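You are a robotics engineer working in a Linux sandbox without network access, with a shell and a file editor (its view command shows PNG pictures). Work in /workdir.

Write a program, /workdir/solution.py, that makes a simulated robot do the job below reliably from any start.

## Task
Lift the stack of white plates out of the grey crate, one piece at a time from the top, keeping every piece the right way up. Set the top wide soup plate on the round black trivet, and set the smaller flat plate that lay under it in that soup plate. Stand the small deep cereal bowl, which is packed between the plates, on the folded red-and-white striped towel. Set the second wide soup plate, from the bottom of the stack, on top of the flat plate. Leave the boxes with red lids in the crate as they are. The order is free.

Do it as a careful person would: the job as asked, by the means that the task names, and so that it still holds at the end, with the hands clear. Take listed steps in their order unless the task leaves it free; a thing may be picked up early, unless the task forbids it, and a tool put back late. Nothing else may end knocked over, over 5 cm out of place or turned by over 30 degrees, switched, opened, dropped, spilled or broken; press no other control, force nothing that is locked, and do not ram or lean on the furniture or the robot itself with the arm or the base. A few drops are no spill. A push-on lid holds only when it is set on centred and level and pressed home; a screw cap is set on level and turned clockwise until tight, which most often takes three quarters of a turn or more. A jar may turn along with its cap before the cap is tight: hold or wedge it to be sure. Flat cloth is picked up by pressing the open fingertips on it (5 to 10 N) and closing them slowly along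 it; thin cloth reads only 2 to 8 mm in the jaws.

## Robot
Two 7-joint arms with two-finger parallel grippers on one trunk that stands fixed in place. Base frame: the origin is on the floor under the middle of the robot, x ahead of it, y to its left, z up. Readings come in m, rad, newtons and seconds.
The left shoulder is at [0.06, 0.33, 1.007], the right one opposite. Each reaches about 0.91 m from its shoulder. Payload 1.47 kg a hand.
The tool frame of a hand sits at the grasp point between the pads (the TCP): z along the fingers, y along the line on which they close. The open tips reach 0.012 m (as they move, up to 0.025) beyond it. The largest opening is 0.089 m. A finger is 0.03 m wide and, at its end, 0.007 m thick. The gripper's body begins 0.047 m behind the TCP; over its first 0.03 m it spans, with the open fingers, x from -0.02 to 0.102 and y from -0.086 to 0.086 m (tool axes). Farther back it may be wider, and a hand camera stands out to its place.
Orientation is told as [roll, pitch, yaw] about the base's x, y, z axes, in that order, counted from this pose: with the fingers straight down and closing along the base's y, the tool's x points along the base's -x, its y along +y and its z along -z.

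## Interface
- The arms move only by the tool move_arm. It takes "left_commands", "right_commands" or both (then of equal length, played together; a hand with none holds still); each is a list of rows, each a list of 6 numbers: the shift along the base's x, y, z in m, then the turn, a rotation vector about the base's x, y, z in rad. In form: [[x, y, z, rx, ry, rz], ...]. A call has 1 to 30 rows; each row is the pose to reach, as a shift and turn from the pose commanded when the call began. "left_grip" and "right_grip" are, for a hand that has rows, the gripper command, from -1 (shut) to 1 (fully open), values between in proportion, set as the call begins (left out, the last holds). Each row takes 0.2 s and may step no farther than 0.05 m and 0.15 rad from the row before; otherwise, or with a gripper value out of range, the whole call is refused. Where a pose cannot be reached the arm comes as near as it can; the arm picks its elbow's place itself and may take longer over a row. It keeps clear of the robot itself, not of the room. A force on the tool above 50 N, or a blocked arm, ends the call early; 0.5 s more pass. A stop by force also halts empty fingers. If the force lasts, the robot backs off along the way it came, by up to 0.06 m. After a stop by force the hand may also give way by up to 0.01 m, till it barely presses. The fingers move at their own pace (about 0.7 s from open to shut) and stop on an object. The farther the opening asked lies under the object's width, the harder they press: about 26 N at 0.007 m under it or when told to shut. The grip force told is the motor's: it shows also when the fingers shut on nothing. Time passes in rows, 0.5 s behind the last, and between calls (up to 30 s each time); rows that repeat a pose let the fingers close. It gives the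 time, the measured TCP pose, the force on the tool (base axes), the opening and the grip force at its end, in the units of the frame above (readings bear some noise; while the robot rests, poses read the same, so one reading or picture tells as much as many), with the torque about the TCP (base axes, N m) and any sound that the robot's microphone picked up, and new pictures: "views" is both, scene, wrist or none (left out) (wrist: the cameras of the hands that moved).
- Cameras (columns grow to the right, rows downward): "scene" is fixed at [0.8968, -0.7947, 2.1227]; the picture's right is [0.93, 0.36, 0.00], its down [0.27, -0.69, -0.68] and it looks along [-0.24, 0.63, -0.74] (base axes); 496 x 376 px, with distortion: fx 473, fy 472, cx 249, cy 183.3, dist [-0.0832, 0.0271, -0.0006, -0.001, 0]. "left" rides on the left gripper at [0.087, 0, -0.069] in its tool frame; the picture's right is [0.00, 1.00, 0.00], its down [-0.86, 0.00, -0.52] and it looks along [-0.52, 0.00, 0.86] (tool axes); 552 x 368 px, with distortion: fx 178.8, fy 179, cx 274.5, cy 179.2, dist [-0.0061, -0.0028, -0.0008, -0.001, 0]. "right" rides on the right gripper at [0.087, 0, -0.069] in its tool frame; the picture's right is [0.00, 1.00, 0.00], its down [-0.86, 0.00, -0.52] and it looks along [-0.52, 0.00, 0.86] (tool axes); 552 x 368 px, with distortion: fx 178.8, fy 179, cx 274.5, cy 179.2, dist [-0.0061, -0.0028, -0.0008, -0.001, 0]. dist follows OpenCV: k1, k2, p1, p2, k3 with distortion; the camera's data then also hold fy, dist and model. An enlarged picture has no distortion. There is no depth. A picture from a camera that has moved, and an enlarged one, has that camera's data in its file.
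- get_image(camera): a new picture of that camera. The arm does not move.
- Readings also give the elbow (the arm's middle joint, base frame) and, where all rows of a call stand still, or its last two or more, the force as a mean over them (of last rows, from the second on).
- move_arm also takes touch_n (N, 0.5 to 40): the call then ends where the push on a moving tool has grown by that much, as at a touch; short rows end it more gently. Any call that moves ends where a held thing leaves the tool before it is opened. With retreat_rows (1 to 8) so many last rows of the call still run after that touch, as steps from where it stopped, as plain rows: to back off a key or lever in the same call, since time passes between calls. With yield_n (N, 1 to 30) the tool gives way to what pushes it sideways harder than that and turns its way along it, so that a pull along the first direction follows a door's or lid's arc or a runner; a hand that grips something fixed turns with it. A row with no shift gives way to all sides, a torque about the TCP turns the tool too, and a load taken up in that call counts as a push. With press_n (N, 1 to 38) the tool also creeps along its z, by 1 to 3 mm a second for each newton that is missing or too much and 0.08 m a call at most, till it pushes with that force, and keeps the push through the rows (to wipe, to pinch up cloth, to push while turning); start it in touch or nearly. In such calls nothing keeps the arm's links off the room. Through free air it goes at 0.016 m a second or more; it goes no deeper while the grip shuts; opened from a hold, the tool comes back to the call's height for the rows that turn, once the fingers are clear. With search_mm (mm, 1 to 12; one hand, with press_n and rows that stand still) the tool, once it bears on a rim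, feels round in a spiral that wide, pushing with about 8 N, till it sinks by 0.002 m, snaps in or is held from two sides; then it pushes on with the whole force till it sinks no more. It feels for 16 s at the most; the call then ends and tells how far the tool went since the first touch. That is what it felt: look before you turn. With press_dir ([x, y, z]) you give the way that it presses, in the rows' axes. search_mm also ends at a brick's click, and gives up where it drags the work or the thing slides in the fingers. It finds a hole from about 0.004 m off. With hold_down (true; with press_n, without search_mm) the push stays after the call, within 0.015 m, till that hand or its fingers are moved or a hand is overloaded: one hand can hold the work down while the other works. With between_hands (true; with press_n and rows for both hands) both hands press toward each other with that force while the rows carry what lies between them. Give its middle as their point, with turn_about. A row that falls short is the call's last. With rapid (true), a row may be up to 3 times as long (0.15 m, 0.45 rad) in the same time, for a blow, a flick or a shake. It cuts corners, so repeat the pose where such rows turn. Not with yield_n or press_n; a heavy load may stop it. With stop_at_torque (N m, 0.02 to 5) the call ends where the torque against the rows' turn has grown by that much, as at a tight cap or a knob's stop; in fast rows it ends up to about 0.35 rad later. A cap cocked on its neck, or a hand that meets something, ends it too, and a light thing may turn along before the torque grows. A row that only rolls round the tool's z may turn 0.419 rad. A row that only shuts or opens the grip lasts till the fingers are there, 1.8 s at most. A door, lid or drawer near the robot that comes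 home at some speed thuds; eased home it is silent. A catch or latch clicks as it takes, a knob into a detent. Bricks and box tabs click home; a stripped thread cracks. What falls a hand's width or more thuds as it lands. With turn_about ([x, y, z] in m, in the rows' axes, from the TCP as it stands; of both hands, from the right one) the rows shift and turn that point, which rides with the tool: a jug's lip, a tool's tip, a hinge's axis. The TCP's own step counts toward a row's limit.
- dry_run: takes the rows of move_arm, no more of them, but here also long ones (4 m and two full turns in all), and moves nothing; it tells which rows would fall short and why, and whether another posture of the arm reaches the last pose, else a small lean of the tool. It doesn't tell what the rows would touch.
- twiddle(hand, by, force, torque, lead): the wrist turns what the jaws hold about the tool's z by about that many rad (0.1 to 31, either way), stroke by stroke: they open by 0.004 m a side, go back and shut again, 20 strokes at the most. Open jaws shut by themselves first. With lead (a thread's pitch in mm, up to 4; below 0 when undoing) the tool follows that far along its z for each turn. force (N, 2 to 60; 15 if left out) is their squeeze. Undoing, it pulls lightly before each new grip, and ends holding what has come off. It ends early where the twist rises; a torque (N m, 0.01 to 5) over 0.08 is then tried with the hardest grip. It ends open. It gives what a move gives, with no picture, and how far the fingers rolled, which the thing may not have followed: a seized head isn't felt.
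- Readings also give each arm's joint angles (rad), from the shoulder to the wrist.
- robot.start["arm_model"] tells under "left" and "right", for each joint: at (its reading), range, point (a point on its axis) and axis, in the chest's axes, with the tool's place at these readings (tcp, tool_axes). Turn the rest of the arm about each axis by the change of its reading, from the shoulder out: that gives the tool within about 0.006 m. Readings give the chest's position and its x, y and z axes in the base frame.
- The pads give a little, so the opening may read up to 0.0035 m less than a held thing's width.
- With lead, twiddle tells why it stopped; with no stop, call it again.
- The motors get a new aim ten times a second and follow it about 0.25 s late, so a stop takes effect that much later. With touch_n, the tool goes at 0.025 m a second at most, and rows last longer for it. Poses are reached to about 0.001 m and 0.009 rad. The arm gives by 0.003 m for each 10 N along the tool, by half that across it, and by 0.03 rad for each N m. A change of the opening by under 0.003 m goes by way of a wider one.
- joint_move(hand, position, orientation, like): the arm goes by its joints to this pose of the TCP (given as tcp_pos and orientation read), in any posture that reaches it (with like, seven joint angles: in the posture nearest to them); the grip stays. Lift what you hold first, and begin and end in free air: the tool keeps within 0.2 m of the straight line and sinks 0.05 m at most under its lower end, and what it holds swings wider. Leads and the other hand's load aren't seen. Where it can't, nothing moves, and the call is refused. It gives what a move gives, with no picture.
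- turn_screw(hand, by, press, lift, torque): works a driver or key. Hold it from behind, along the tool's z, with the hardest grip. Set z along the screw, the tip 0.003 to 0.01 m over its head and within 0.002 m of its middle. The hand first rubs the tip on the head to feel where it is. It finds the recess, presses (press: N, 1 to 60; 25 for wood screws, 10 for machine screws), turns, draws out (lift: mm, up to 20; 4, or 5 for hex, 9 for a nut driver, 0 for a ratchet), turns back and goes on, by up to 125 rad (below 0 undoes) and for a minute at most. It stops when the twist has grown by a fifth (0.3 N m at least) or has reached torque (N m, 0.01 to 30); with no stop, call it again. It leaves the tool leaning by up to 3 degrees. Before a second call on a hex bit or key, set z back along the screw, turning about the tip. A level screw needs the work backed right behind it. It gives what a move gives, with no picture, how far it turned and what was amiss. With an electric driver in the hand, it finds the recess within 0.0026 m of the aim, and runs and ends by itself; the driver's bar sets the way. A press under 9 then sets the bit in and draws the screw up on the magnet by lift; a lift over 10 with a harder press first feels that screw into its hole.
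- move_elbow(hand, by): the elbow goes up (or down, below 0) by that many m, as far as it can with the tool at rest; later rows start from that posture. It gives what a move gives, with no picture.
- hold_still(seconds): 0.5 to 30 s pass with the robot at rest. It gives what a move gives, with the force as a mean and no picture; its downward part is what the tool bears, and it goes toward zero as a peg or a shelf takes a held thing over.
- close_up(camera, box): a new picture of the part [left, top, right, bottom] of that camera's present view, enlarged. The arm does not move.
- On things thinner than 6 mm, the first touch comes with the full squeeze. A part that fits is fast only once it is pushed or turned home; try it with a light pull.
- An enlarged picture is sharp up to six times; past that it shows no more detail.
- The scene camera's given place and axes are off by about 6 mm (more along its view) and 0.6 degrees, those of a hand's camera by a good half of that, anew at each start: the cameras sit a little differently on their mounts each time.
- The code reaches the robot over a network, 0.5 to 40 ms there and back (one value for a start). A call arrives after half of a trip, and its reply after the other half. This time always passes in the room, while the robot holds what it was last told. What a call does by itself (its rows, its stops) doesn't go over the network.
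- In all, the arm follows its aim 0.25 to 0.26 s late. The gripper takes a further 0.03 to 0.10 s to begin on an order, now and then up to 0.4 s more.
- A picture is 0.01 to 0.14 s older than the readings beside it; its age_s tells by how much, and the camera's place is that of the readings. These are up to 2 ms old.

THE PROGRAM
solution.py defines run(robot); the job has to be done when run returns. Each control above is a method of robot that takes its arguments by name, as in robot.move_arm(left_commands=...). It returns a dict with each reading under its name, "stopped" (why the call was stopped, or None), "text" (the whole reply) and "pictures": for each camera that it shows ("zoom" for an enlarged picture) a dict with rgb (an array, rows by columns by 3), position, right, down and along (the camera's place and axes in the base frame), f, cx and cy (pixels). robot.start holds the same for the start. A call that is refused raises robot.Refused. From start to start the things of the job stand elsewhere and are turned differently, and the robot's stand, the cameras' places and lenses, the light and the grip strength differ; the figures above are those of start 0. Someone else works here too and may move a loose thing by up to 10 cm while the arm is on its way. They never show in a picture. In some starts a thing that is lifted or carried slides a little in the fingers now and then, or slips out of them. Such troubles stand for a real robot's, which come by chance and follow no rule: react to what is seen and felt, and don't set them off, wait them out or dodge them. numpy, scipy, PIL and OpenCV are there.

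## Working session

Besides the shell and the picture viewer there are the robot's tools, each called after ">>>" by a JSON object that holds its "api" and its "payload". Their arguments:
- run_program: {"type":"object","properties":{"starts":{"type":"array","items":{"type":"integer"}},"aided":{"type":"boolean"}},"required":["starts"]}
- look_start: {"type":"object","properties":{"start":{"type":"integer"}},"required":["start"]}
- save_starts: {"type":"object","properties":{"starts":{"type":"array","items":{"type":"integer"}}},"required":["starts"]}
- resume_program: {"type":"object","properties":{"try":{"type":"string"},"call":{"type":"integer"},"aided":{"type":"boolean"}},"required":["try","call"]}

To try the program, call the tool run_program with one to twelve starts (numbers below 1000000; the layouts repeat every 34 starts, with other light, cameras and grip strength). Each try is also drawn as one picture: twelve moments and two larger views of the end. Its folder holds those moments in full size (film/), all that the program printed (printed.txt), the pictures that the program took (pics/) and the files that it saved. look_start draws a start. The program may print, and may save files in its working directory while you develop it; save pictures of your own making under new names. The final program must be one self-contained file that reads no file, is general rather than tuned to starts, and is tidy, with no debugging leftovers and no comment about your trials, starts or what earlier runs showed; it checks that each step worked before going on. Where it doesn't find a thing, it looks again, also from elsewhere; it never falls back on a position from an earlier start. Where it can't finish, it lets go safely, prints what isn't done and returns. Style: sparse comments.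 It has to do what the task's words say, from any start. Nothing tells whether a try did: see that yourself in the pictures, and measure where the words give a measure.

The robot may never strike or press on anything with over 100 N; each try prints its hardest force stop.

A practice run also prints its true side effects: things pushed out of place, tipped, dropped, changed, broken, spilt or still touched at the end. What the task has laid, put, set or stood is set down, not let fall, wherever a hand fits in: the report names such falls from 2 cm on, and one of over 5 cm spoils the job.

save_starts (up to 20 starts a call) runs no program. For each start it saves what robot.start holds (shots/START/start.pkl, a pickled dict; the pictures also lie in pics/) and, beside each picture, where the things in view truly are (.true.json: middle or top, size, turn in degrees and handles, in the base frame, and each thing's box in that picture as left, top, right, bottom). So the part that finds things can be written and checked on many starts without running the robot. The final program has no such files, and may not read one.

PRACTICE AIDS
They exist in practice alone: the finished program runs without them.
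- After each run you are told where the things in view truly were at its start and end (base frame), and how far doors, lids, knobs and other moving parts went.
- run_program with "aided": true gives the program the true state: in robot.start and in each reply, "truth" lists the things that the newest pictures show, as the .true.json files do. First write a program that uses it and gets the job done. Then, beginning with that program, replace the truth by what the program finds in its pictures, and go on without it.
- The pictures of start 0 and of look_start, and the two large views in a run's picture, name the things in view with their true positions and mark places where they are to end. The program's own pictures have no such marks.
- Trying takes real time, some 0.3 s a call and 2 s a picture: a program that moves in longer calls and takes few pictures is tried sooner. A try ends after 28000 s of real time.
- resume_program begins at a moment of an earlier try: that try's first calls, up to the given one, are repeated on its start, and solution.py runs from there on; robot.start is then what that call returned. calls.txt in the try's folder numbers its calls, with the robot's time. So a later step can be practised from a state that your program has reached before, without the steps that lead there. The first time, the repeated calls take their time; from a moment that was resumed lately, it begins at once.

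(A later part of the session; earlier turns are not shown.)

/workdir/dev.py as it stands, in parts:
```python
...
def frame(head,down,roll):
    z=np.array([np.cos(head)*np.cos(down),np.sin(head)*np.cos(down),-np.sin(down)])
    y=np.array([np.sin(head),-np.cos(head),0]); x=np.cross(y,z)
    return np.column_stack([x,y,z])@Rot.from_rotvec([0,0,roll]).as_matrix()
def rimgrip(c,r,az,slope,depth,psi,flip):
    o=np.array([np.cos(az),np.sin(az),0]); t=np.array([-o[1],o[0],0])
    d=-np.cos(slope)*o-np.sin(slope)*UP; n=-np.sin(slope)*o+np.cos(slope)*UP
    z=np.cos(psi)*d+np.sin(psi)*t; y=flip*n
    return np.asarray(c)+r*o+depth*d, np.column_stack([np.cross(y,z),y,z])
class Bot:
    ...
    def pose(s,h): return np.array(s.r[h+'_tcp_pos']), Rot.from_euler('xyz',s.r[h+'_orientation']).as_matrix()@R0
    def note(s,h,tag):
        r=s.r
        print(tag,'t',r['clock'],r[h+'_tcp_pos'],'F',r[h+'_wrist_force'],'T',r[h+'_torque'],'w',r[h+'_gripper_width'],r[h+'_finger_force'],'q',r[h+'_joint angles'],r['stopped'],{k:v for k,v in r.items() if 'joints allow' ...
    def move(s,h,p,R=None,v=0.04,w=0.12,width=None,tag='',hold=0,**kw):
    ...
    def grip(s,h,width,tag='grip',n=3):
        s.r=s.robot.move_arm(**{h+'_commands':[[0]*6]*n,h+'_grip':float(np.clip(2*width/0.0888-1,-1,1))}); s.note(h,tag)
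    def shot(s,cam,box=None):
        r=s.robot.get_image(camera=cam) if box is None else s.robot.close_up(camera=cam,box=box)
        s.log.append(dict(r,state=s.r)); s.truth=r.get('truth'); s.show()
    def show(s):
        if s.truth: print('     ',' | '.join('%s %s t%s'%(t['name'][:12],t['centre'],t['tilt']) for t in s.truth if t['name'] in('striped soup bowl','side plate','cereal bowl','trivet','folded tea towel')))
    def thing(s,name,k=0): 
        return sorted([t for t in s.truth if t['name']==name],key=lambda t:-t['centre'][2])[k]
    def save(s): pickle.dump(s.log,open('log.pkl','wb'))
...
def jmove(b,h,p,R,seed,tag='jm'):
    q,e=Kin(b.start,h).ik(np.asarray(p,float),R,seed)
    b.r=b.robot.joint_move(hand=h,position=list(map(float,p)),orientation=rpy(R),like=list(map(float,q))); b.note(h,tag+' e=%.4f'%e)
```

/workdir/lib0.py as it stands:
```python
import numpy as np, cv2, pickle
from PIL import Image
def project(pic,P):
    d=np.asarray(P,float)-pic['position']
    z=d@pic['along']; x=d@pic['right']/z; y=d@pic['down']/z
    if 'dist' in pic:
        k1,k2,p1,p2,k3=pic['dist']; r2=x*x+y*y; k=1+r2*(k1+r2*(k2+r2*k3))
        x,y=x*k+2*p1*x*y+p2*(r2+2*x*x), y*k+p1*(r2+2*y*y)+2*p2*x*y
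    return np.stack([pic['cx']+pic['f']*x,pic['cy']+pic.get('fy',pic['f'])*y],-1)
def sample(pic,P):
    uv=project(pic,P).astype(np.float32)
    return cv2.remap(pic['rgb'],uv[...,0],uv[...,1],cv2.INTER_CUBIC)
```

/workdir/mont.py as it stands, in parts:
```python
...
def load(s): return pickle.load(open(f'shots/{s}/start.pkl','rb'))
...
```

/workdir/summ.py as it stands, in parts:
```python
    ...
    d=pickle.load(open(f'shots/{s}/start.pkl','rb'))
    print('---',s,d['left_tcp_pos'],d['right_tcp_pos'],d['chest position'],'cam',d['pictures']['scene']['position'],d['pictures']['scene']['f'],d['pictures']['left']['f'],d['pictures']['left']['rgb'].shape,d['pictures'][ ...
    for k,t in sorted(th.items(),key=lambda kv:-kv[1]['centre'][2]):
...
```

View /workdir/view/a.png

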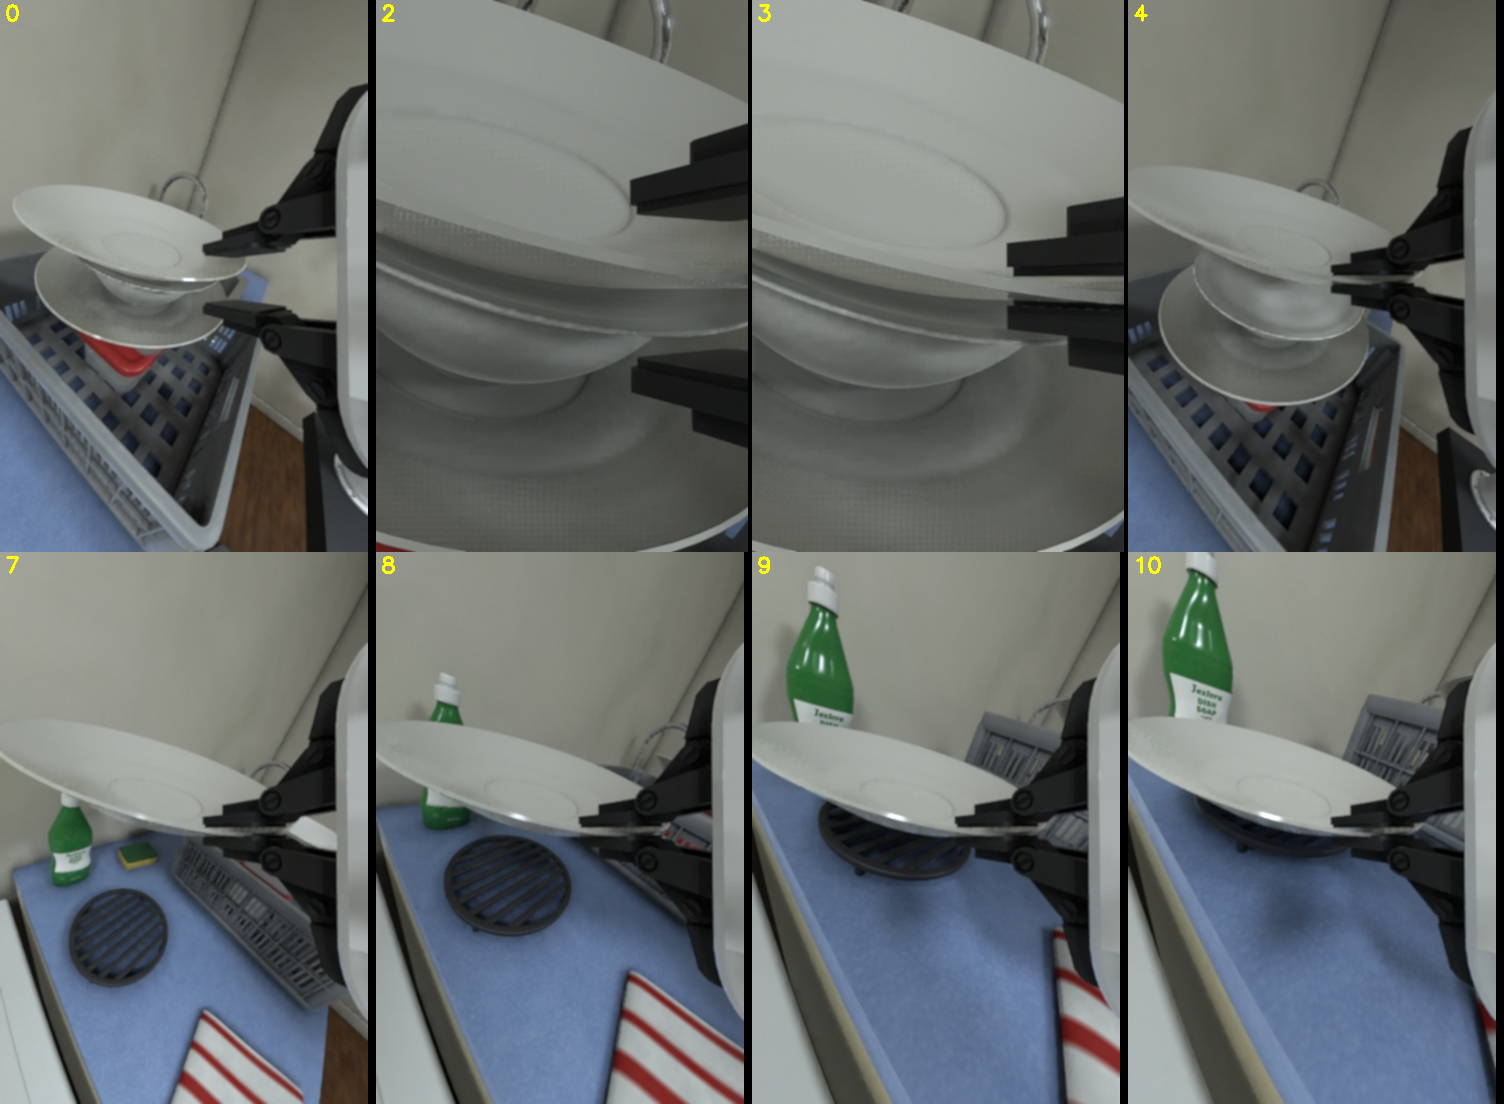

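```bash
cd /workdir; python3 - <<'E'
import pickle
log=pickle.load(open('runs/005_start1/log.pkl','rb'))
seen={}
for r in log:
    for t in r['truth']: seen[t['name']]=t
for k in ('dish soap','sponge','plastic crate','dish cloth'): print(seen[k])
print(seen.keys())
E
python3 - <<'E'
import re
s=open('/workdir/dev.py').read()
s=s.replace("""print(tag,'t',r['clock'],r[h+'_tcp_pos'],'F',r[h+'_wrist_force'],'T',r[h+'_torque'],'w',r[h+'_gripper_width'],r[h+'_finger_force'],'q',r[h+'_joint angles'],r['stopped'],{k:v""","""print(tag,r['clock'],r[h+'_tcp_pos'],'F',r[h+'_wrist_force'],'T',r[h+'_torque'],'w',r[h+'_gripper_width'],{k[:30]:str(v)[:60]""")
s=s.replace("""if s.truth: print('     ',' | '.join('%s %s t%s'%(t['name'][:12],t['centre'],t['tilt']) for t in s.truth if t['name'] in('striped soup bowl','side plate','cereal bowl','trivet','folded tea towel')))""",
"""s.prev=getattr(s,'prev',set())
        cur=set('%s %s t%s'%(t['name'][:8],t['centre'],t.get('tilt')) for t in s.truth or [] if t['name'] in('striped soup bowl','side plate','cereal bowl','trivet','folded tea towel','dish soap','plastic crate','oblong box lid','square box lid'))
        if cur-s.prev: print('      ',' | '.join(sorted(cur-s.prev)))
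        s.prev|=cur""")
open('/workdir/dev.py','w').write(s)
E
cat > solution.py <<'E'
import sys; sys.path.insert(0,'/workdir')
from dev import *
D=np.radians
def rim(t): c=np.array(t['centre']); c[2]=t['foot_top_z'][1]-0.0015; return c
def run(robot):
    b=Bot(robot); h='left'; b.shot('scene')
    def pick(h,p,R,w,jm=None):
        if jm is not None: jmove(b,h,p-0.08*R[:,2]+[0,0,.03],R,jm)
        else: b.move(h,p-0.08*R[:,2]+[0,0,.03],R,tag='to')
        b.move(h,p-0.05*R[:,2],R,tag='pre',width=w); b.shot(h)
        b.move(h,p,R,v=0.01,tag='in'); b.shot(h)
        b.grip(h,0.012,n=1); b.grip(h,0); b.shot(h)
        b.move(h,p+[0,0,0.05],R,v=0.008,hold=3,tag='lift'); b.shot(h)
    def place(h,p2,R2,touch,drop=0.02):
        p,R=b.pose(h)
        b.move(h,[p2[0],p2[1],p[2]],R2,v=0.02,hold=3,tag='over'); b.shot(h)
        b.move(h,p2+[0,0,drop],R2,v=0.02,hold=3,tag='down'); b.shot(h)
        b.move(h,p2-[0,0,.015],R2,v=0.003,touch_n=touch,tag='touch'); b.shot(h)
    def leave(h):
        p,R=b.pose(h)
        b.move(h,p-0.06*R[:,2],R,v=0.01,tag='out'); b.shot(h)
        p,R=b.pose(h)
        b.move(h,[p[0],p[1],1.27],R,tag='up')
    c=rim(b.thing('striped soup bowl')); tr=np.array(b.thing('trivet')['centre']); tw=np.array(b.thing('folded tea towel')['centre'])
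    az=np.arctan2(0.33-c[1],0.06-c[0])
    pick(h,*rimgrip(c,0.128,az,D(36),0.009,0,1),0.028,[0.57,0,0,1.84,0,0.37,1.57])
    place(h,*rimgrip([tr[0],tr[1],0.928+0.046],0.128,D(150),D(36),0.009,0,1),3)
    b.grip(h,0.022); leave(h); b.shot('scene')
    c=rim(b.thing('side plate'))
    pick(h,*rimgrip(c,0.1,az,D(30),-0.004,0,1),0.024)
    place(h,*rimgrip([tr[0],tr[1],0.928+0.034],0.1,D(150),D(30),-0.004,0,1),2,0.03)
    b.shot('scene'); b.shot(h,[186,120,366,240])
    p,R=b.pose(h)
    b.move(h,p+0.004*R[:,1],R,width=0.012,tag='open',hold=2); b.shot(h)
    for i in range(4):
        p,R=b.pose(h); b.move(h,p-0.007*R[:,2],R,v=0.003,tag='slide'); b.shot(h)
    leave(h)
    b.save()
E
```

```text
{'name': 'dish soap', 'centre': [1.01, 0.28, 1.022], 'size': [0.078, 0.05, 0.225], 'yaw': -90.0, 'tilt': 0, 'foot_top_z': [0.91, 1.135]}
{'name': 'sponge', 'centre': [0.99, 0.11, 0.926], 'corners': [[0.968, 0.159, 0.913], [0.953, 0.071, 0.913], [1.012, 0.061, 0.927], [1.027, 0.149, 0.939]], 'top_z': 0.942}
{'name': 'plastic crate', 'centre': [0.7, -0.08, 0.995], 'size': [0.4, 0.3, 0.17], 'yaw': 0.0, 'tilt': 0, 'foot_top_z': [0.91, 1.08], 'handles': [[0.505, -0.08, 1.065], [0.895, -0.08, 1.065]]}
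{'name': 'dish cloth', 'centre': [0.793, 0.701, 0.863], 'corners': [[0.859, 0.8, 0.856], [0.656, 0.774, 0.853], [0.769, 0.627, 0.86], [0.873, 0.646, 0.863]], 'top_z': 0.892}
dict_keys(['striped soup bowl', 'trivet', 'side plate', 'cereal bowl', 'folded tea towel', 'oblong box lid', 'food box', 'square box lid', 'plastic crate', 'soup box', 'dish soap', 'sponge', 'top sink unit drawer', 'second sink unit drawer', 'dish cloth'])
```

>>> {"api": "run_program", "payload": {"starts": [1], "aided": true}}

```text
start 1: the program ran to its end; ended at 63 s after 53 calls; force stops 0; side effects: none; picture: runs/006_start1/film.png
truly, at the start (base frame, m): striped soup bowl middle [0.709, -0.075, 1.188], turned 0.0 degrees; trivet middle [0.836, 0.253, 0.919], turned -86.0 degrees; side plate middle [0.7, -0.08, 1.168], turned 0.0 degrees; cereal bowl middle [0.7, -0.08, 1.129], turned 0.0 degrees; folded tea towel middle [0.555, 0.272, 0.918], turned -76.0 degrees; striped soup bowl middle [0.7, -0.08, 1.113], turned 0.0 degrees
truly, at the end (base frame, m): striped soup bowl middle [0.832, 0.258, 0.952], turned 3.0 degrees; trivet middle [0.836, 0.253, 0.919], turned -86.0 degrees; side plate middle [0.835, 0.258, 0.949], turned -1.0 degrees; cereal bowl middle [0.699, -0.08, 1.129], turned 0.0 degrees; folded tea towel middle [0.555, 0.272, 0.918], turned -76.0 degrees; striped soup bowl middle [0.7, -0.08, 1.113], turned 0.0 degrees; dish soap middle [1.01, 0.28, 1.022], turned -90.0 degrees
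truly, parts that move: top sink unit drawer slides from 0 (shut) to 475 (open) mm: 0 at the start, 0 to 0 on the way, 0 at the end; second sink unit drawer slides from 0 (shut) to 475 (open) mm: 0 at the start, 0 to 0 on the way, 0 at the end
s was asked; the c'}
       striped  [0.837, 0.256, 0.953] t1
grip 26.8 [0.7321, 0.3131, 0.9703] F [-0.4, -0.3, 0.4] T [0.02, 0.0, 0.0] w 0.0221 {}
out 28.7 [0.6893, 0.3385, 1.0047] F [0.8, 0.0, 0.1] T [-0.02, 0.0, 0.01] w 0.0221 {}
       striped  [0.837, 0.255, 0.952] t0
up 30.8 [0.6901, 0.3392, 1.271] F [-0.5, -0.8, 0.2] T [0.0, -0.01, 0.04] w 0.0221 {}
to 33.9 [0.5544, 0.0118, 1.2478] F [-0.3, 0.0, -1.3] T [-0.04, -0.02, -0.05] w 0.0221 {}
pre 36.1 [0.5748, -0.004, 1.202] F [-0.4, -0.5, 0.7] T [0.01, -0.02, 0.02] w 0.0241 {}
in 37.6 [0.6113, -0.0246, 1.1786] F [-0.1, -0.4, -0.7] T [-0.03, 0.0, -0.02] w 0.0241 {}
grip 38.5 [0.6113, -0.0243, 1.1768] F [-0.2, -0.2, -0.1] T [-0.02, -0.02, 0.02] w 0.0117 {}
grip 39.9 [0.6115, -0.0243, 1.1795] F [1.3, 0.0, 3.0] T [-0.09, -0.02, 0.02] w 0.0043 {}
       cereal b [0.699, -0.079, 1.129] t0 | side pla [0.698, -0.079, 1.167] t0
lift 42.4 [0.6127, -0.0251, 1.2251] F [-0.5, -0.2, -3.4] T [0.18, 0.28, -0.01] w 0.0043 {}
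       cereal b [0.699, -0.08, 1.129] t0 | side pla [0.699, -0.079, 1.202] t7
over 47.1 [0.7458, 0.304, 1.2249] F [1.1, 0.3, -3.0] T [0.18, 0.29, 0.01] w 0.0043 {}
       side pla [0.834, 0.253, 1.202] t7
down 51.4 [0.7462, 0.3049, 0.9947] F [-0.3, -1.1, -2.6] T [0.18, 0.31, 0.01] w 0.0049 {}
       side pla [0.835, 0.255, 0.971] t7
touch 53.1 [0.7474, 0.3048, 0.9827] F [-0.3, 1.3, -2.6] T [0.16, 0.28, 0.0] w 0.0044 {'stopped in row 6 (left hand)': 'the force on the tool changed by as much as was asked; the c'}
       side pla [0.836, 0.254, 0.96] t7
open 54.3 [0.7483, 0.3038, 0.9864] F [-0.9, 0.3, -0.4] T [0.01, 0.09, 0.03] w 0.0122 {}
slide 56.2 [0.7439, 0.3067, 0.9894] F [0.1, 0.8, 0.3] T [0.06, 0.05, -0.01] w 0.0122 {}
       side pla [0.831, 0.257, 0.96] t9
slide 57.3 [0.738, 0.3095, 0.9927] F [1.3, -0.7, -0.2] T [0.0, 0.03, 0.01] w 0.0116 {}
       side pla [0.824, 0.26, 0.959] t12 | striped  [0.836, 0.256, 0.952] t0
slide 58.5 [0.7323, 0.3119, 0.9956] F [1.5, -1.5, -1.2] T [-0.04, -0.02, 0.02] w 0.0119 {}
       side pla [0.819, 0.263, 0.96] t13 | striped  [0.835, 0.256, 0.952] t0
slide 59.6 [0.7273, 0.3155, 0.9982] F [1.8, 0.0, -2.7] T [-0.03, 0.06, -0.01] w 0.0126 {}
       side pla [0.814, 0.266, 0.96] t14 | striped  [0.833, 0.258, 0.952] t0
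out 61.3 [0.6812, 0.3419, 1.028] F [0.6, -0.1, -1.6] T [-0.01, 0.01, -0.04] w 0.0126 {}
       side pla [0.764, 0.298, 0.972] t27 | striped  [0.832, 0.258, 0.952] t0
up 63.3 [0.6825, 0.3424, 1.271] F [0.2, -0.3, 0.2] T [-0.05, -0.03, -0.05] w 0.0118 {}
```

```bash
cd /workdir; head -22 $(ls -d runs/* | tail -1)/printed.txt | cut -c1-260 
```

```text
       cereal b [0.7, -0.08, 1.129] t0 | folded t [0.555, 0.272, 0.918] t0 | side pla [0.7, -0.08, 1.168] t0 | striped  [0.7, -0.08, 1.113] t0 | striped  [0.709, -0.075, 1.188] t0 | trivet [0.836, 0.253, 0.919] t0
jm e=0.0000 5.3 [0.5523, 0.0238, 1.282] F [-0.2, 0.6, -1.0] T [0.0, 0.03, -0.01] w 0.0888 {}
pre 6.7 [0.5722, 0.0095, 1.2351] F [-0.1, -0.1, 0.1] T [-0.02, -0.02, 0.01] w 0.0274 {}
       oblong b [0.7, -0.08, 1.081] t0 | plastic  [0.7, -0.08, 0.995] t0 | square b [0.7, -0.08, 1.013] t0
in 8.2 [0.6056, -0.0112, 1.2047] F [0.6, 0.1, -0.4] T [0.0, 0.0, 0.04] w 0.0274 {}
grip 9.2 [0.6056, -0.0113, 1.2046] F [-0.4, 0.4, 0.1] T [0.0, -0.03, -0.03] w 0.0118 {}
grip 10.5 [0.6053, -0.0112, 1.2058] F [0.0, -0.4, 2.0] T [0.09, -0.07, -0.06] w 0.004 {'heard': 'pop'}
       cereal b [0.7, -0.079, 1.129] t0 | oblong b [0.7, -0.08, 1.08] t0 | side pla [0.7, -0.079, 1.167] t0 | striped  [0.7, -0.079, 1.113] t0 | striped  [0.708, -0.073, 1.187] t0
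lift 13.8 [0.6073, -0.0106, 1.2548] F [-0.2, 0.3, -4.4] T [0.32, 0.54, -0.03] w 0.0044 {'heard': 'snap'}
       side pla [0.7, -0.08, 1.167] t0 | striped  [0.71, -0.072, 1.234] t1
over 18.5 [0.732, 0.3123, 1.2546] F [-0.1, 0.1, -4.7] T [0.29, 0.5, -0.01] w 0.0044 {}
       dish soa [1.01, 0.28, 1.022] t0 | striped  [0.837, 0.254, 1.234] t1
down 22.5 [0.7299, 0.3142, 0.9879] F [-0.5, -0.5, -5.4] T [0.3, 0.55, -0.04] w 0.0052 {}
       striped  [0.834, 0.256, 0.964] t3
touch 24.7 [0.7315, 0.3135, 0.9702] F [-0.1, -0.2, -2.0] T [0.28, 0.39, 0.01] w 0.0039 {'stopped in row 9 (left hand)': 'the force on the tool changed by as much as was asked; the c'}
       striped  [0.837, 0.256, 0.953] t1
grip 26.8 [0.7321, 0.3131, 0.9703] F [-0.4, -0.3, 0.4] T [0.02, 0.0, 0.0] w 0.0221 {}
out 28.7 [0.6893, 0.3385, 1.0047] F [0.8, 0.0, 0.1] T [-0.02, 0.0, 0.01] w 0.0221 {}
       striped  [0.837, 0.255, 0.952] t0
up 30.8 [0.6901, 0.3392, 1.271] F [-0.5, -0.8, 0.2] T [0.0, -0.01, 0.04] w 0.0221 {}
to 33.9 [0.5544, 0.0118, 1.2478] F [-0.3, 0.0, -1.3] T [-0.04, -0.02, -0.05] w 0.0221 {}
pre 36.1 [0.5748, -0.004, 1.202] F [-0.4, -0.5, 0.7] T [0.01, -0.02, 0.02] w 0.0241 {}
```

```bash
cd /workdir; python3 - <<'E'
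from lib0 import *; from dev import *
log=pickle.load(open('runs/005_start1/log.pkl','rb'))
out=[]
for i in (3,7):
    r=log[i]; p=list(r['pictures'].values())[0]; st=r['state']
    t=np.array(st['left_tcp_pos']); R=Rot.from_euler('xyz',st['left_orientation']).as_matrix()@R0
    print(R.T@(p['position']-t))
    z,y=np.meshgrid(np.arange(0.04,-0.09,-0.0001),np.arange(0.01,-0.07,-0.0002*0.5))
    P=t+0.015*R[:,0]+y[...,None]*R[:,1]+z[...,None]*R[:,2]
    im=np.clip(255*(sample(p,P)/160.)**0.6,0,255).astype(np.uint8)
    for k in range(0,1300,100): im[::5,k]=(255,255,0); cv2.putText(im,'%.2f'%(0.04-k*0.0001),(k,12),0,0.5,(255,0,0))
    for k in range(0,800,100): im[k,::5]=(255,255,0); cv2.putText(im,'%.2f'%(0.01-k*0.0001),(0,k),0,0.5,(255,0,0))
    out.append(im)
Image.fromarray(np.vstack([out[0][:350],out[1]])).save('view/a.png')
E
```

```text
[ 0.08697041  0.00144066 -0.06825161]
[ 0.08654712  0.00157938 -0.06826267]
```

View /workdir/view/a.png

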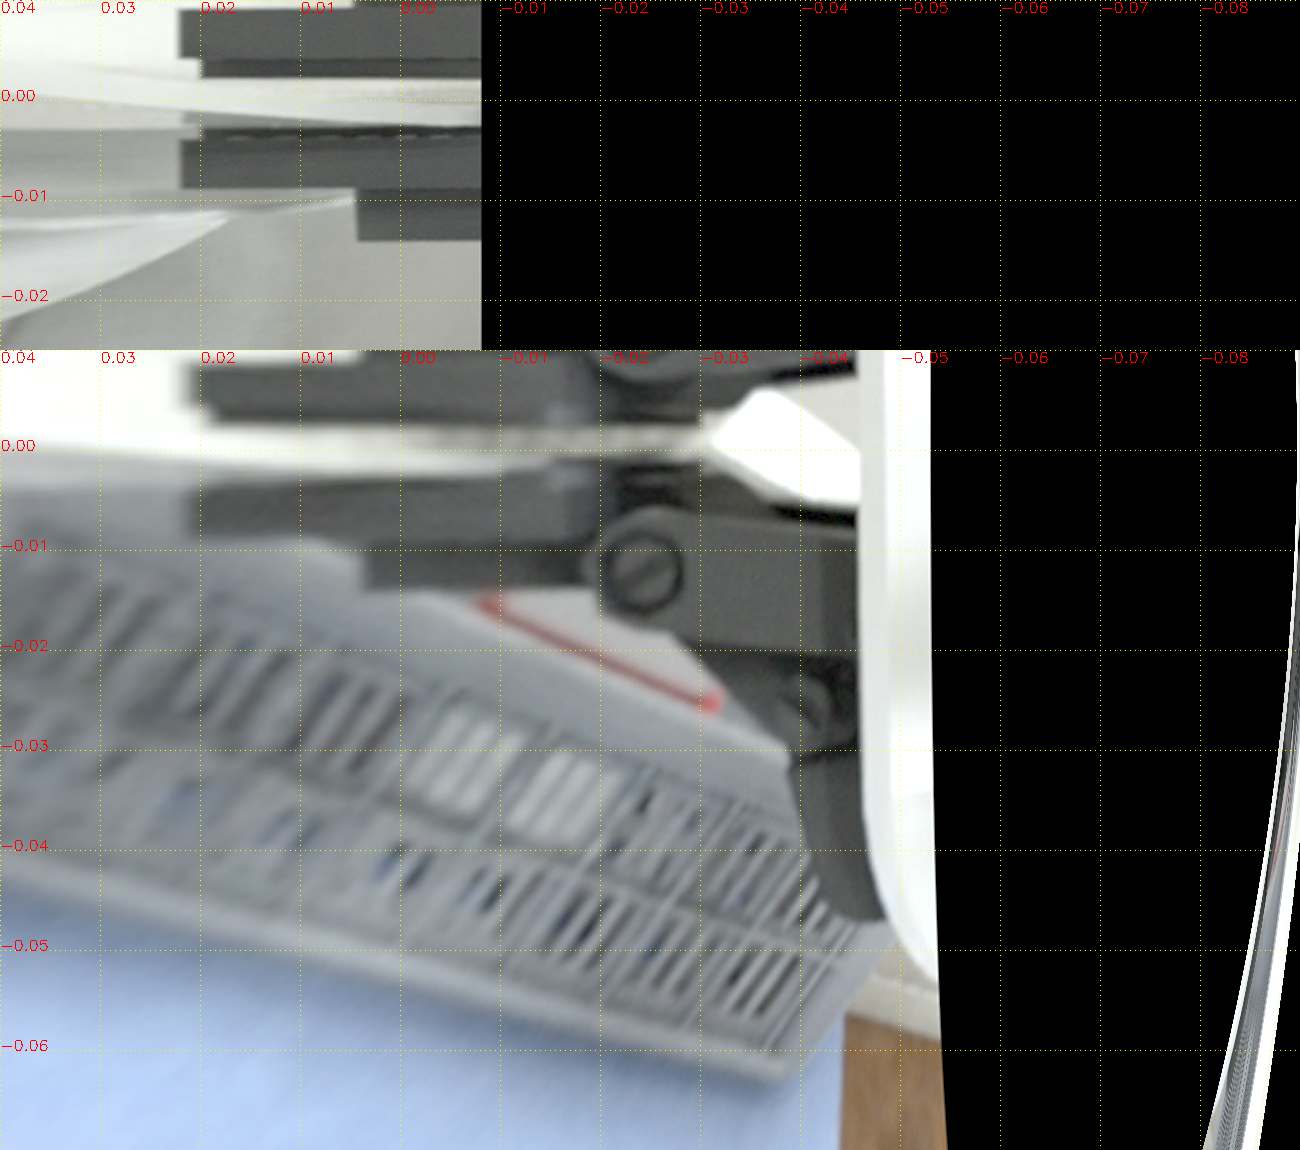

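```bash
cd /workdir; cat >> dev.py <<'E'
D=np.radians
def rim(t): c=np.array(t['centre']); c[2]=t['foot_top_z'][1]-0.0015; return c
def fingerpose(c,az,r,z,a,w,flip=1,s=0.0):
    """pose with the point s behind the lower pad's tip at radius r, height z over c"""
    o=np.array([np.cos(az),np.sin(az),0]); d=-np.cos(a)*o-np.sin(a)*UP; n=-np.sin(a)*o+np.cos(a)*UP
    y=flip*n
    return np.asarray(c)+r*o+z*UP-(0.0247-s)*d+w/2*n, np.column_stack([np.cross(y,d),y,d])
def fingerat(b,h,c,az,w,s=0.0):
    p,R=b.pose(h); n=R[:,1]*np.sign(R[2,1]); q=p+(0.0247-s)*R[:,2]-w/2*n-c
    return q@[np.cos(az),np.sin(az),0],q[2],np.arcsin(-R[2,2])
E
cat > solution.py <<'E'
import sys; sys.path.insert(0,'/workdir')
from dev import *
def run(robot):
    b=Bot(robot); h='left'; b.shot('scene')
    def pick(h,p,R,w,bias,jm=None):
        p=p+bias*R[:,1]*np.sign(R[2,1])
        if jm is not None: jmove(b,h,p-0.08*R[:,2]+[0,0,.03],R,jm)
        else: b.move(h,p-0.08*R[:,2]+[0,0,.03],R,tag='to')
        b.move(h,p-0.05*R[:,2],R,tag='pre',width=w)
        b.move(h,p,R,v=0.01,tag='in'); b.shot(h)
        b.grip(h,0.013,n=1); b.grip(h,0); b.shot(h)
        b.move(h,p+[0,0,0.06],R,v=0.008,hold=3,tag='lift'); b.shot(h)
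    def place(h,p2,R2,touch,drop=0.02):
        p,R=b.pose(h)
        b.move(h,[p2[0],p2[1],p[2]],R2,v=0.02,hold=3,tag='over')
        b.move(h,p2+[0,0,drop],R2,v=0.02,hold=3,tag='down'); b.shot(h)
        b.move(h,p2-[0,0,.015],R2,v=0.002,touch_n=touch,tag='touch'); b.shot(h)
    def leave(h):
        p,R=b.pose(h)
        b.move(h,p-0.06*R[:,2],R,v=0.01,tag='out'); b.shot(h)
        p,R=b.pose(h)
        b.move(h,[p[0],p[1],1.27],frame(-0.4,D(30),-np.pi/2) if h=='left' else R,tag='up')
    c=rim(b.thing('striped soup bowl')); tr=np.array(b.thing('trivet')['centre']); tw=np.array(b.thing('folded tea towel')['centre'])
    az=np.arctan2(0.33-c[1],0.06-c[0])
    pick(h,*rimgrip(c,0.128,az,D(35),0.010,0,1),0.028,0.003,[0.57,0,0,1.84,0,0.37,1.57])
    place(h,*rimgrip([tr[0],tr[1],0.928+0.046],0.128,D(170),D(35),0.009,0,1),3)
    b.grip(h,0.022); leave(h); b.shot('scene')
    c=rim(b.thing('side plate'))
    pick(h,*rimgrip(c,0.1,az,D(23),-0.003,0,1),0.024,0.002)
    a2=D(170)
    place(h,*rimgrip([tr[0],tr[1],0.928+0.031+0.03],0.1,a2,D(34),-0.003,0,1),2.5,0.02)
    c0=np.array([tr[0],tr[1],0.976])
    r,z,a=fingerat(b,h,c0,a2,0.004,0.021); print(r,z,a)
    b.move(h,*fingerpose(c0,a2,r,z,a,0.012,s=0.021),width=0.012,tag='open'); b.shot(h)
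    b.move(h,*fingerpose(c0,a2,r,z-0.005,D(48),0.012,s=0.021),w=0.05,tag='pivot'); b.shot(h)
    b.move(h,*fingerpose(c0,a2,r,z-0.005,D(48),0.026,s=0.021),width=0.026,tag='open'); b.shot(h)
    wall=lambda r:(r-0.128)*0.727
    for r,a in [(0.088,60),(0.093,65),(0.098,65),(0.103,65),(0.108,65)]:
        b.move(h,*fingerpose(c0,a2,r,wall(r)+0.011,D(a),0.026),v=0.003,w=0.05,tag='slide %.3f'%r); b.shot(h)
    leave(h)
    b.shot('scene')
    b.save()
E
```

```text
(no output)
```

>>> {"api": "run_program", "payload": {"starts": [1], "aided": true}}

```text
start 1: the program ran to its end; ended at 69 s after 54 calls; force stops 0; side effects: none; picture: runs/007_start1/film.png
truly, at the start (base frame, m): striped soup bowl middle [0.709, -0.075, 1.188], turned 0.0 degrees; trivet middle [0.836, 0.253, 0.919], turned -86.0 degrees; side plate middle [0.7, -0.08, 1.168], turned 0.0 degrees; cereal bowl middle [0.7, -0.08, 1.129], turned 0.0 degrees; folded tea towel middle [0.555, 0.272, 0.918], turned -76.0 degrees; striped soup bowl middle [0.7, -0.08, 1.113], turned 0.0 degrees
truly, at the end (base frame, m): striped soup bowl middle [0.833, 0.255, 0.952], turned 24.0 degrees; trivet middle [0.836, 0.253, 0.919], turned -86.0 degrees; side plate middle [0.827, 0.254, 0.949], turned 20.0 degrees; cereal bowl middle [0.7, -0.08, 1.129], turned 0.0 degrees; folded tea towel middle [0.555, 0.272, 0.918], turned -76.0 degrees; striped soup bowl middle [0.7, -0.08, 1.113], turned 0.0 degrees; oblong box lid middle [0.7, -0.08, 1.081], turned 0.0 degrees; dish soap middle [1.01, 0.28, 1.022], turned -90.0 degrees; food box middle [0.7, -0.08, 1.052], turned 0.0 degrees; square box lid middle [0.7, -0.08, 1.013], turned 0.0 degrees
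truly, parts that move: top sink unit drawer slides from 0 (shut) to 475 (open) mm: 0 at the start, 0 to 0 on the way, 0 at the end; second sink unit drawer slides from 0 (shut) to 475 (open) mm: 0 at the start, 0 to 0 on the way, 0 at the end
w 0.0218 {}
to 34.1 [0.5517, 0.013, 1.2402] F [-0.4, -0.4, 0.5] T [-0.01, -0.01, 0.05] w 0.0218 {}
pre 36.3 [0.5743, -0.0026, 1.1987] F [-0.6, -0.1, 0.2] T [0.01, -0.01, -0.01] w 0.0242 {}
in 37.8 [0.6135, -0.0258, 1.18] F [-0.3, 0.1, -0.7] T [-0.03, -0.06, -0.03] w 0.0242 {}
grip 38.8 [0.6131, -0.026, 1.1797] F [0.6, 0.7, 0.8] T [-0.02, 0.0, -0.03] w 0.0129 {}
grip 40.8 [0.6138, -0.0268, 1.1799] F [-0.1, -0.4, -0.9] T [0.18, 0.29, 0.02] w 0.0041 {}
       side pla [0.701, -0.081, 1.169] t1
lift 44.3 [0.6128, -0.0258, 1.2393] F [-0.4, 0.0, -3.3] T [0.15, 0.33, 0.01] w 0.0041 {}
       side pla [0.7, -0.081, 1.23] t0
over 48.9 [0.735, 0.2713, 1.239] F [0.4, 0.2, -4.1] T [0.06, 0.31, 0.0] w 0.0041 {}
down 52.4 [0.7354, 0.2702, 1.0113] F [-1.3, -0.8, -2.8] T [0.03, 0.28, -0.02] w 0.0041 {}
       side pla [0.832, 0.253, 0.98] t12
touch 55.2 [0.7343, 0.271, 0.9923] F [-0.4, -0.2, -3.4] T [0.06, 0.26, 0.01] w 0.0041 {'stopped in row 11 (left hand)': 'the force on the tool changed by as much as was asked; the c'}
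       side pla [0.832, 0.254, 0.964] t10
0.10130695085218015 0.012585894199806047 0.5867949969445956
open 56.4 [0.7375, 0.2703, 0.9957] F [-0.8, 0.1, -2.6] T [-0.01, 0.07, 0.01] w 0.0126 {}
       side pla [0.833, 0.253, 0.964] t10 | striped  [0.836, 0.255, 0.952] t0
pivot 58.0 [0.7385, 0.2703, 0.9901] F [-0.2, 0.8, -1.7] T [-0.04, 0.01, -0.02] w 0.0126 {}
       side pla [0.831, 0.253, 0.959] t8
open 58.7 [0.7426, 0.2698, 0.9951] F [-2.4, 0.7, -1.7] T [0.0, 0.04, 0.04] w 0.0272 {}
       side pla [0.83, 0.254, 0.958] t8 | striped  [0.837, 0.254, 0.952] t0
slide 0.088 60.2 [0.748, 0.2681, 0.9899] F [-2.0, 1.3, 5.5] T [0.01, 0.06, 0.03] w 0.0264 {}
       side pla [0.834, 0.251, 0.958] t7
slide 0.093 61.2 [0.7464, 0.2682, 0.9865] F [2.3, 1.3, 0.8] T [-0.02, 0.0, 0.04] w 0.0264 {}
slide 0.098 62.3 [0.7411, 0.27, 0.9915] F [2.2, -1.0, 0.2] T [-0.04, -0.05, -0.01] w 0.0261 {}
       side pla [0.831, 0.253, 0.957] t7 | striped  [0.835, 0.254, 0.952] t0
slide 0.103 63.4 [0.7364, 0.2704, 0.9973] F [3.5, 0.3, 0.2] T [-0.03, -0.01, 0.01] w 0.0257 {}
       side pla [0.83, 0.253, 0.954] t6 | striped  [0.834, 0.254, 0.952] t0
slide 0.108 64.6 [0.7311, 0.2716, 1.0011] F [1.3, -0.2, 2.0] T [-0.04, -0.07, 0.02] w 0.0258 {}
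       side pla [0.827, 0.254, 0.949] t3 | striped  [0.833, 0.255, 0.952] t0
out 66.5 [0.7049, 0.2765, 1.054] F [0.6, 0.4, 0.5] T [-0.02, 0.02, 0.0] w 0.0266 {}
up 69.0 [0.7051, 0.2765, 1.2701] F [0.2, 1.1, 0.4] T [-0.03, -0.01, 0.02] w 0.0266 {}
```

```bash
cd /workdir; head -28 $(ls -d runs/* | tail -1)/printed.txt | cut -c1-200 
```

```text
       cereal b [0.7, -0.08, 1.129] t0 | folded t [0.555, 0.272, 0.918] t0 | side pla [0.7, -0.08, 1.168] t0 | striped  [0.7, -0.08, 1.113] t0 | striped  [0.709, -0.075, 1.188] t0 | trivet [0.836, 0.2
jm e=0.0002 5.3 [0.5532, 0.022, 1.2829] F [-0.3, 0.4, -1.0] T [0.01, 0.02, 0.01] w 0.0888 {}
pre 6.2 [0.5744, 0.0088, 1.2365] F [-0.2, 0.0, 0.2] T [-0.02, -0.02, 0.01] w 0.0274 {}
in 7.7 [0.6081, -0.0118, 1.2062] F [0.3, 0.1, -0.2] T [-0.04, -0.03, 0.01] w 0.0274 {}
       oblong b [0.7, -0.08, 1.081] t0 | plastic  [0.7, -0.08, 0.995] t0 | square b [0.7, -0.08, 1.013] t0
grip 8.6 [0.6082, -0.0117, 1.2062] F [1.4, -0.1, -0.4] T [-0.01, 0.01, 0.0] w 0.0128 {}
grip 10.7 [0.6084, -0.012, 1.2057] F [0.7, -0.4, -0.9] T [0.29, 0.31, -0.06] w 0.004 {}
       side pla [0.7, -0.079, 1.168] t0 | striped  [0.71, -0.074, 1.188] t1
lift 13.4 [0.6092, -0.0118, 1.2686] F [-0.2, 0.0, -4.8] T [0.32, 0.53, 0.0] w 0.004 {}
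       striped  [0.711, -0.074, 1.253] t2
over 17.8 [0.7168, 0.2728, 1.2682] F [0.1, -0.3, -5.2] T [0.12, 0.57, -0.01] w 0.0047 {}
down 22.1 [0.7155, 0.2727, 0.9867] F [-0.6, -0.1, -4.4] T [0.12, 0.62, 0.01] w 0.0047 {}
       dish soa [1.01, 0.28, 1.022] t0 | striped  [0.833, 0.254, 0.969] t1
touch 25.1 [0.7171, 0.2745, 0.9689] F [0.8, 0.8, -1.7] T [0.13, 0.33, -0.06] w 0.0039 {'stopped in row 12 (left hand)': 'the force on the tool changed by as much as was asked; the c'}
       striped  [0.835, 0.256, 0.953] t1
grip 27.1 [0.7188, 0.2747, 0.9682] F [-0.1, -0.3, 0.1] T [0.02, -0.02, -0.01] w 0.0218 {}
out 29.0 [0.6697, 0.2838, 1.0025] F [-0.1, -0.4, -0.1] T [-0.03, 0.0, -0.01] w 0.0218 {}
       striped  [0.835, 0.255, 0.952] t0
up 31.2 [0.6697, 0.285, 1.2707] F [-0.6, -0.4, 0.8] T [0.0, 0.04, -0.03] w 0.0218 {}
to 34.1 [0.5517, 0.013, 1.2402] F [-0.4, -0.4, 0.5] T [-0.01, -0.01, 0.05] w 0.0218 {}
pre 36.3 [0.5743, -0.0026, 1.1987] F [-0.6, -0.1, 0.2] T [0.01, -0.01, -0.01] w 0.0242 {}
in 37.8 [0.6135, -0.0258, 1.18] F [-0.3, 0.1, -0.7] T [-0.03, -0.06, -0.03] w 0.0242 {}
grip 38.8 [0.6131, -0.026, 1.1797] F [0.6, 0.7, 0.8] T [-0.02, 0.0, -0.03] w 0.0129 {}
grip 40.8 [0.6138, -0.0268, 1.1799] F [-0.1, -0.4, -0.9] T [0.18, 0.29, 0.02] w 0.0041 {}
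       side pla [0.701, -0.081, 1.169] t1
lift 44.3 [0.6128, -0.0258, 1.2393] F [-0.4, 0.0, -3.3] T [0.15, 0.33, 0.01] w 0.0041 {}
       side pla [0.7, -0.081, 1.23] t0
over 48.9 [0.735, 0.2713, 1.239] F [0.4, 0.2, -4.1] T [0.06, 0.31, 0.0] w 0.0041 {}
```

```bash
cd /workdir; cat > solution.py <<'E'
import sys; sys.path.insert(0,'/workdir')
from dev import *
def run(robot):
    b=Bot(robot); h='left'; b.shot('scene')
    def pick(h,p,R,w,bias,jm=None):
        p=p+bias*R[:,1]*np.sign(R[2,1])
        if jm is not None: jmove(b,h,p-0.08*R[:,2]+[0,0,.03],R,jm)
        else: b.move(h,p-0.08*R[:,2]+[0,0,.03],R,tag='to')
        b.move(h,p-0.05*R[:,2],R,tag='pre',width=w); b.shot(h)
        b.move(h,p,R,v=0.01,tag='in'); b.shot(h)
        b.grip(h,0.013,n=1); b.grip(h,0); b.shot(h)
        b.move(h,p+[0,0,0.06],R,v=0.008,hold=3,tag='lift'); b.shot(h)
    def place(h,p2,R2,touch,drop=0.02):
        p,R=b.pose(h)
        b.move(h,[p2[0],p2[1],p[2]],R2,v=0.02,hold=3,tag='over'); b.shot(h)
        b.move(h,p2+[0,0,drop],R2,v=0.02,hold=3,tag='down'); b.shot(h)
        b.move(h,p2-[0,0,.015],R2,v=0.002,touch_n=touch,tag='touch'); b.shot(h)
    def leave(h,d=0.06):
        p,R=b.pose(h)
        b.move(h,p-d*R[:,2],R,v=0.01,tag='out'); b.shot(h)
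        p,R=b.pose(h)
        b.move(h,[p[0],p[1],1.27],frame(-0.4,D(30),-np.pi/2) if h=='left' else R,tag='up')
    c=rim(b.thing('cereal bowl')); tr=np.array(b.thing('trivet')['centre']); tw=np.array(b.thing('folded tea towel')['centre'])
    b.move('left',[0.35,0.6,1.3],frame(0.6,D(30),-np.pi/2),tag='park')
    h='right'
    head=np.arctan2(c[1]+0.33,c[0]-0.06)
    az=head+D(115)
    p,R=rimgrip(c,0.073,az,D(76),0.008,-D(35),1)
    if R[2,0]<0: R=R@np.diag([-1,-1,1.])
    print(R)
    pick(h,p,R,0.03,0,[0.4,0,0,1.8,0,0.8,0])
    turn=np.arctan2(tw[1]+0.33,tw[0]-0.06)-head
    Rz=Rot.from_rotvec([0,0,turn]).as_matrix()
    place(h,np.array([tw[0],tw[1],0.927+0.0665])+Rz@(p-c),Rz@R,2.5)
    b.grip(h,0.025); leave(h); b.shot('scene')
    b.move('right',[0.35,-0.45,1.3],frame(0,D(40),0),tag='park')
    h='left'
    c=rim(b.thing('striped soup bowl'))
    az=np.arctan2(0.33-c[1],0.06-c[0])
    b.move('left',[0.45,0.25,1.3],frame(-0.3,D(30),-np.pi/2),tag='unpark')
    pick(h,*rimgrip(c,0.128,az,D(35),0.010,0,1),0.028,0.003)
    s=np.array(b.thing('side plate')['centre']); a2=D(145)
    place(h,*rimgrip([s[0],s[1],0.945+0.046+0.008],0.128,a2,D(39),0.010,0,1),3)
    c0=np.array([s[0],s[1],0.976])
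    r,z,a=fingerat(b,h,c0,a2,0.004,0.034); print(r,z,a)
    b.move(h,*fingerpose(c0,a2,r,z,a,0.012,s=0.034),width=0.012,tag='open'); b.shot(h)
    wall=lambda r:(r-0.128)*0.727
    for r,a,g in [(0.106,42,.016),(0.112,45,.016),(0.118,48,.015),(0.124,50,.015),(0.132,50,.013)]:
        b.move(h,*fingerpose(c0,a2,r,wall(r)+g,D(a),0.014),width=0.014,v=0.003,w=0.05,tag='slide %.3f'%r); b.shot(h)
    leave(h,0.03)
    b.shot('scene')
    b.save()
E
```

```text
(no output)
```

>>> {"api": "resume_program", "payload": {"try": "007_start1", "call": 54, "aided": true}}

```text
start 1: the program ran to its end; ended at 142 s after 57 calls; force stops 0; side effects: none; picture: runs/008_start1/film.png
truly, at the start (base frame, m): striped soup bowl middle [0.709, -0.075, 1.188], turned 0.0 degrees; trivet middle [0.836, 0.253, 0.919], turned -86.0 degrees; side plate middle [0.7, -0.08, 1.168], turned 0.0 degrees; cereal bowl middle [0.7, -0.08, 1.129], turned 0.0 degrees; folded tea towel middle [0.555, 0.272, 0.918], turned -76.0 degrees; striped soup bowl middle [0.7, -0.08, 1.113], turned 0.0 degrees
truly, at the end (base frame, m): striped soup bowl middle [0.827, 0.256, 0.952], turned 23.0 degrees; trivet middle [0.836, 0.253, 0.919], turned -86.0 degrees; side plate middle [0.821, 0.255, 0.949], turned 21.0 degrees; cereal bowl middle [0.557, 0.277, 0.961], turned 34.0 degrees; folded tea towel middle [0.555, 0.272, 0.918], turned -76.0 degrees; striped soup bowl middle [0.82, 0.257, 0.969], turned -1.0 degrees; dish soap middle [1.01, 0.28, 1.022], turned -90.0 degrees
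truly, parts that move: top sink unit drawer slides from 0 (shut) to 475 (open) mm: 0 at the start, 0 to 0 on the way, 0 at the end; second sink unit drawer slides from 0 (shut) to 475 (open) mm: 0 at the start, 0 to 0 on the way, 0 at the end
.01, -0.03] w 0.0241 {'right hand out of reach, appro': 'row 6 (row 6: the arm is stretched; short by 0.005 m and 0.0'}
park 104.0 [0.3499, -0.4507, 1.3004] F [-0.3, -0.1, -0.8] T [0.02, 0.01, 0.0] w 0.0241 {}
unpark 107.3 [0.4496, 0.2505, 1.3006] F [-0.6, -0.4, 0.5] T [-0.04, 0.04, 0.0] w 0.0255 {}
to 109.4 [0.5453, 0.0196, 1.2103] F [0.3, -0.3, -0.4] T [0.04, 0.01, 0.03] w 0.0255 {}
pre 111.7 [0.5658, 0.005, 1.161] F [-1.0, -0.7, 1.1] T [0.01, 0.0, 0.02] w 0.0274 {}
in 113.2 [0.6011, -0.0164, 1.133] F [0.4, 0.2, -0.7] T [0.02, 0.02, 0.03] w 0.0274 {}
grip 114.2 [0.6014, -0.0164, 1.1327] F [-1.3, -0.8, 0.5] T [-0.03, -0.04, -0.02] w 0.0126 {}
grip 116.2 [0.6014, -0.0165, 1.1319] F [0.7, -0.3, -1.0] T [0.32, 0.49, 0.0] w 0.0039 {}
       striped  [0.701, -0.08, 1.114] t1
lift 119.7 [0.6002, -0.0169, 1.1936] F [-0.2, 0.8, -4.9] T [0.32, 0.55, 0.01] w 0.0039 {}
       striped  [0.701, -0.08, 1.18] t2
over 124.7 [0.7241, 0.3226, 1.1933] F [-0.4, -0.4, -5.6] T [0.33, 0.48, 0.0] w 0.0039 {}
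       striped  [0.82, 0.257, 1.169] t4
down 127.8 [0.7249, 0.3219, 1.0132] F [0.6, -0.3, -5.3] T [0.35, 0.5, -0.01] w 0.0039 {}
       striped  [0.821, 0.256, 0.989] t4
touch 130.5 [0.725, 0.3213, 0.9973] F [0.8, 0.7, -3.2] T [0.31, 0.52, 0.02] w 0.0039 {'stopped in row 11 (left hand)': 'the force on the tool changed by as much as was asked; the c'}
       side pla [0.823, 0.254, 0.949] t3 | striped  [0.822, 0.255, 0.973] t3
0.12793774339103578 0.025599386202387775 0.680795921805349
open 132.5 [0.7268, 0.3207, 1.0006] F [2.2, 0.2, 1.4] T [0.0, -0.02, -0.01] w 0.0117 {}
       striped  [0.822, 0.255, 0.971] t5
slide 0.106 133.9 [0.7253, 0.3205, 0.9985] F [2.2, -0.8, 2.9] T [-0.07, 0.05, 0.03] w 0.0133 {}
       striped  [0.822, 0.256, 0.972] t5
slide 0.112 135.1 [0.72, 0.325, 1.0009] F [0.5, -0.5, 0.6] T [-0.08, -0.07, 0.06] w 0.0134 {}
       side pla [0.821, 0.255, 0.949] t3 | striped  [0.82, 0.257, 0.97] t3 | striped  [0.827, 0.256, 0.952] t0
slide 0.118 136.2 [0.7171, 0.3287, 1.0069] F [0.6, 0.6, -0.8] T [-0.01, 0.11, 0.0] w 0.0142 {}
       striped  [0.82, 0.258, 0.97] t3
slide 0.124 137.3 [0.7128, 0.3297, 1.0119] F [-0.3, 1.5, -0.8] T [-0.03, 0.01, 0.03] w 0.0142 {}
slide 0.132 138.5 [0.707, 0.3343, 1.0152] F [-0.5, 0.1, 0.0] T [-0.02, -0.01, 0.0] w 0.0134 {}
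       striped  [0.82, 0.257, 0.969] t3
out 139.8 [0.6911, 0.3448, 1.0378] F [0.4, 0.2, -0.2] T [0.04, -0.02, 0.02] w 0.0134 {}
up 141.6 [0.6903, 0.346, 1.2705] F [-0.2, 0.6, 0.4] T [0.02, 0.02, 0.01] w 0.0134 {}
```

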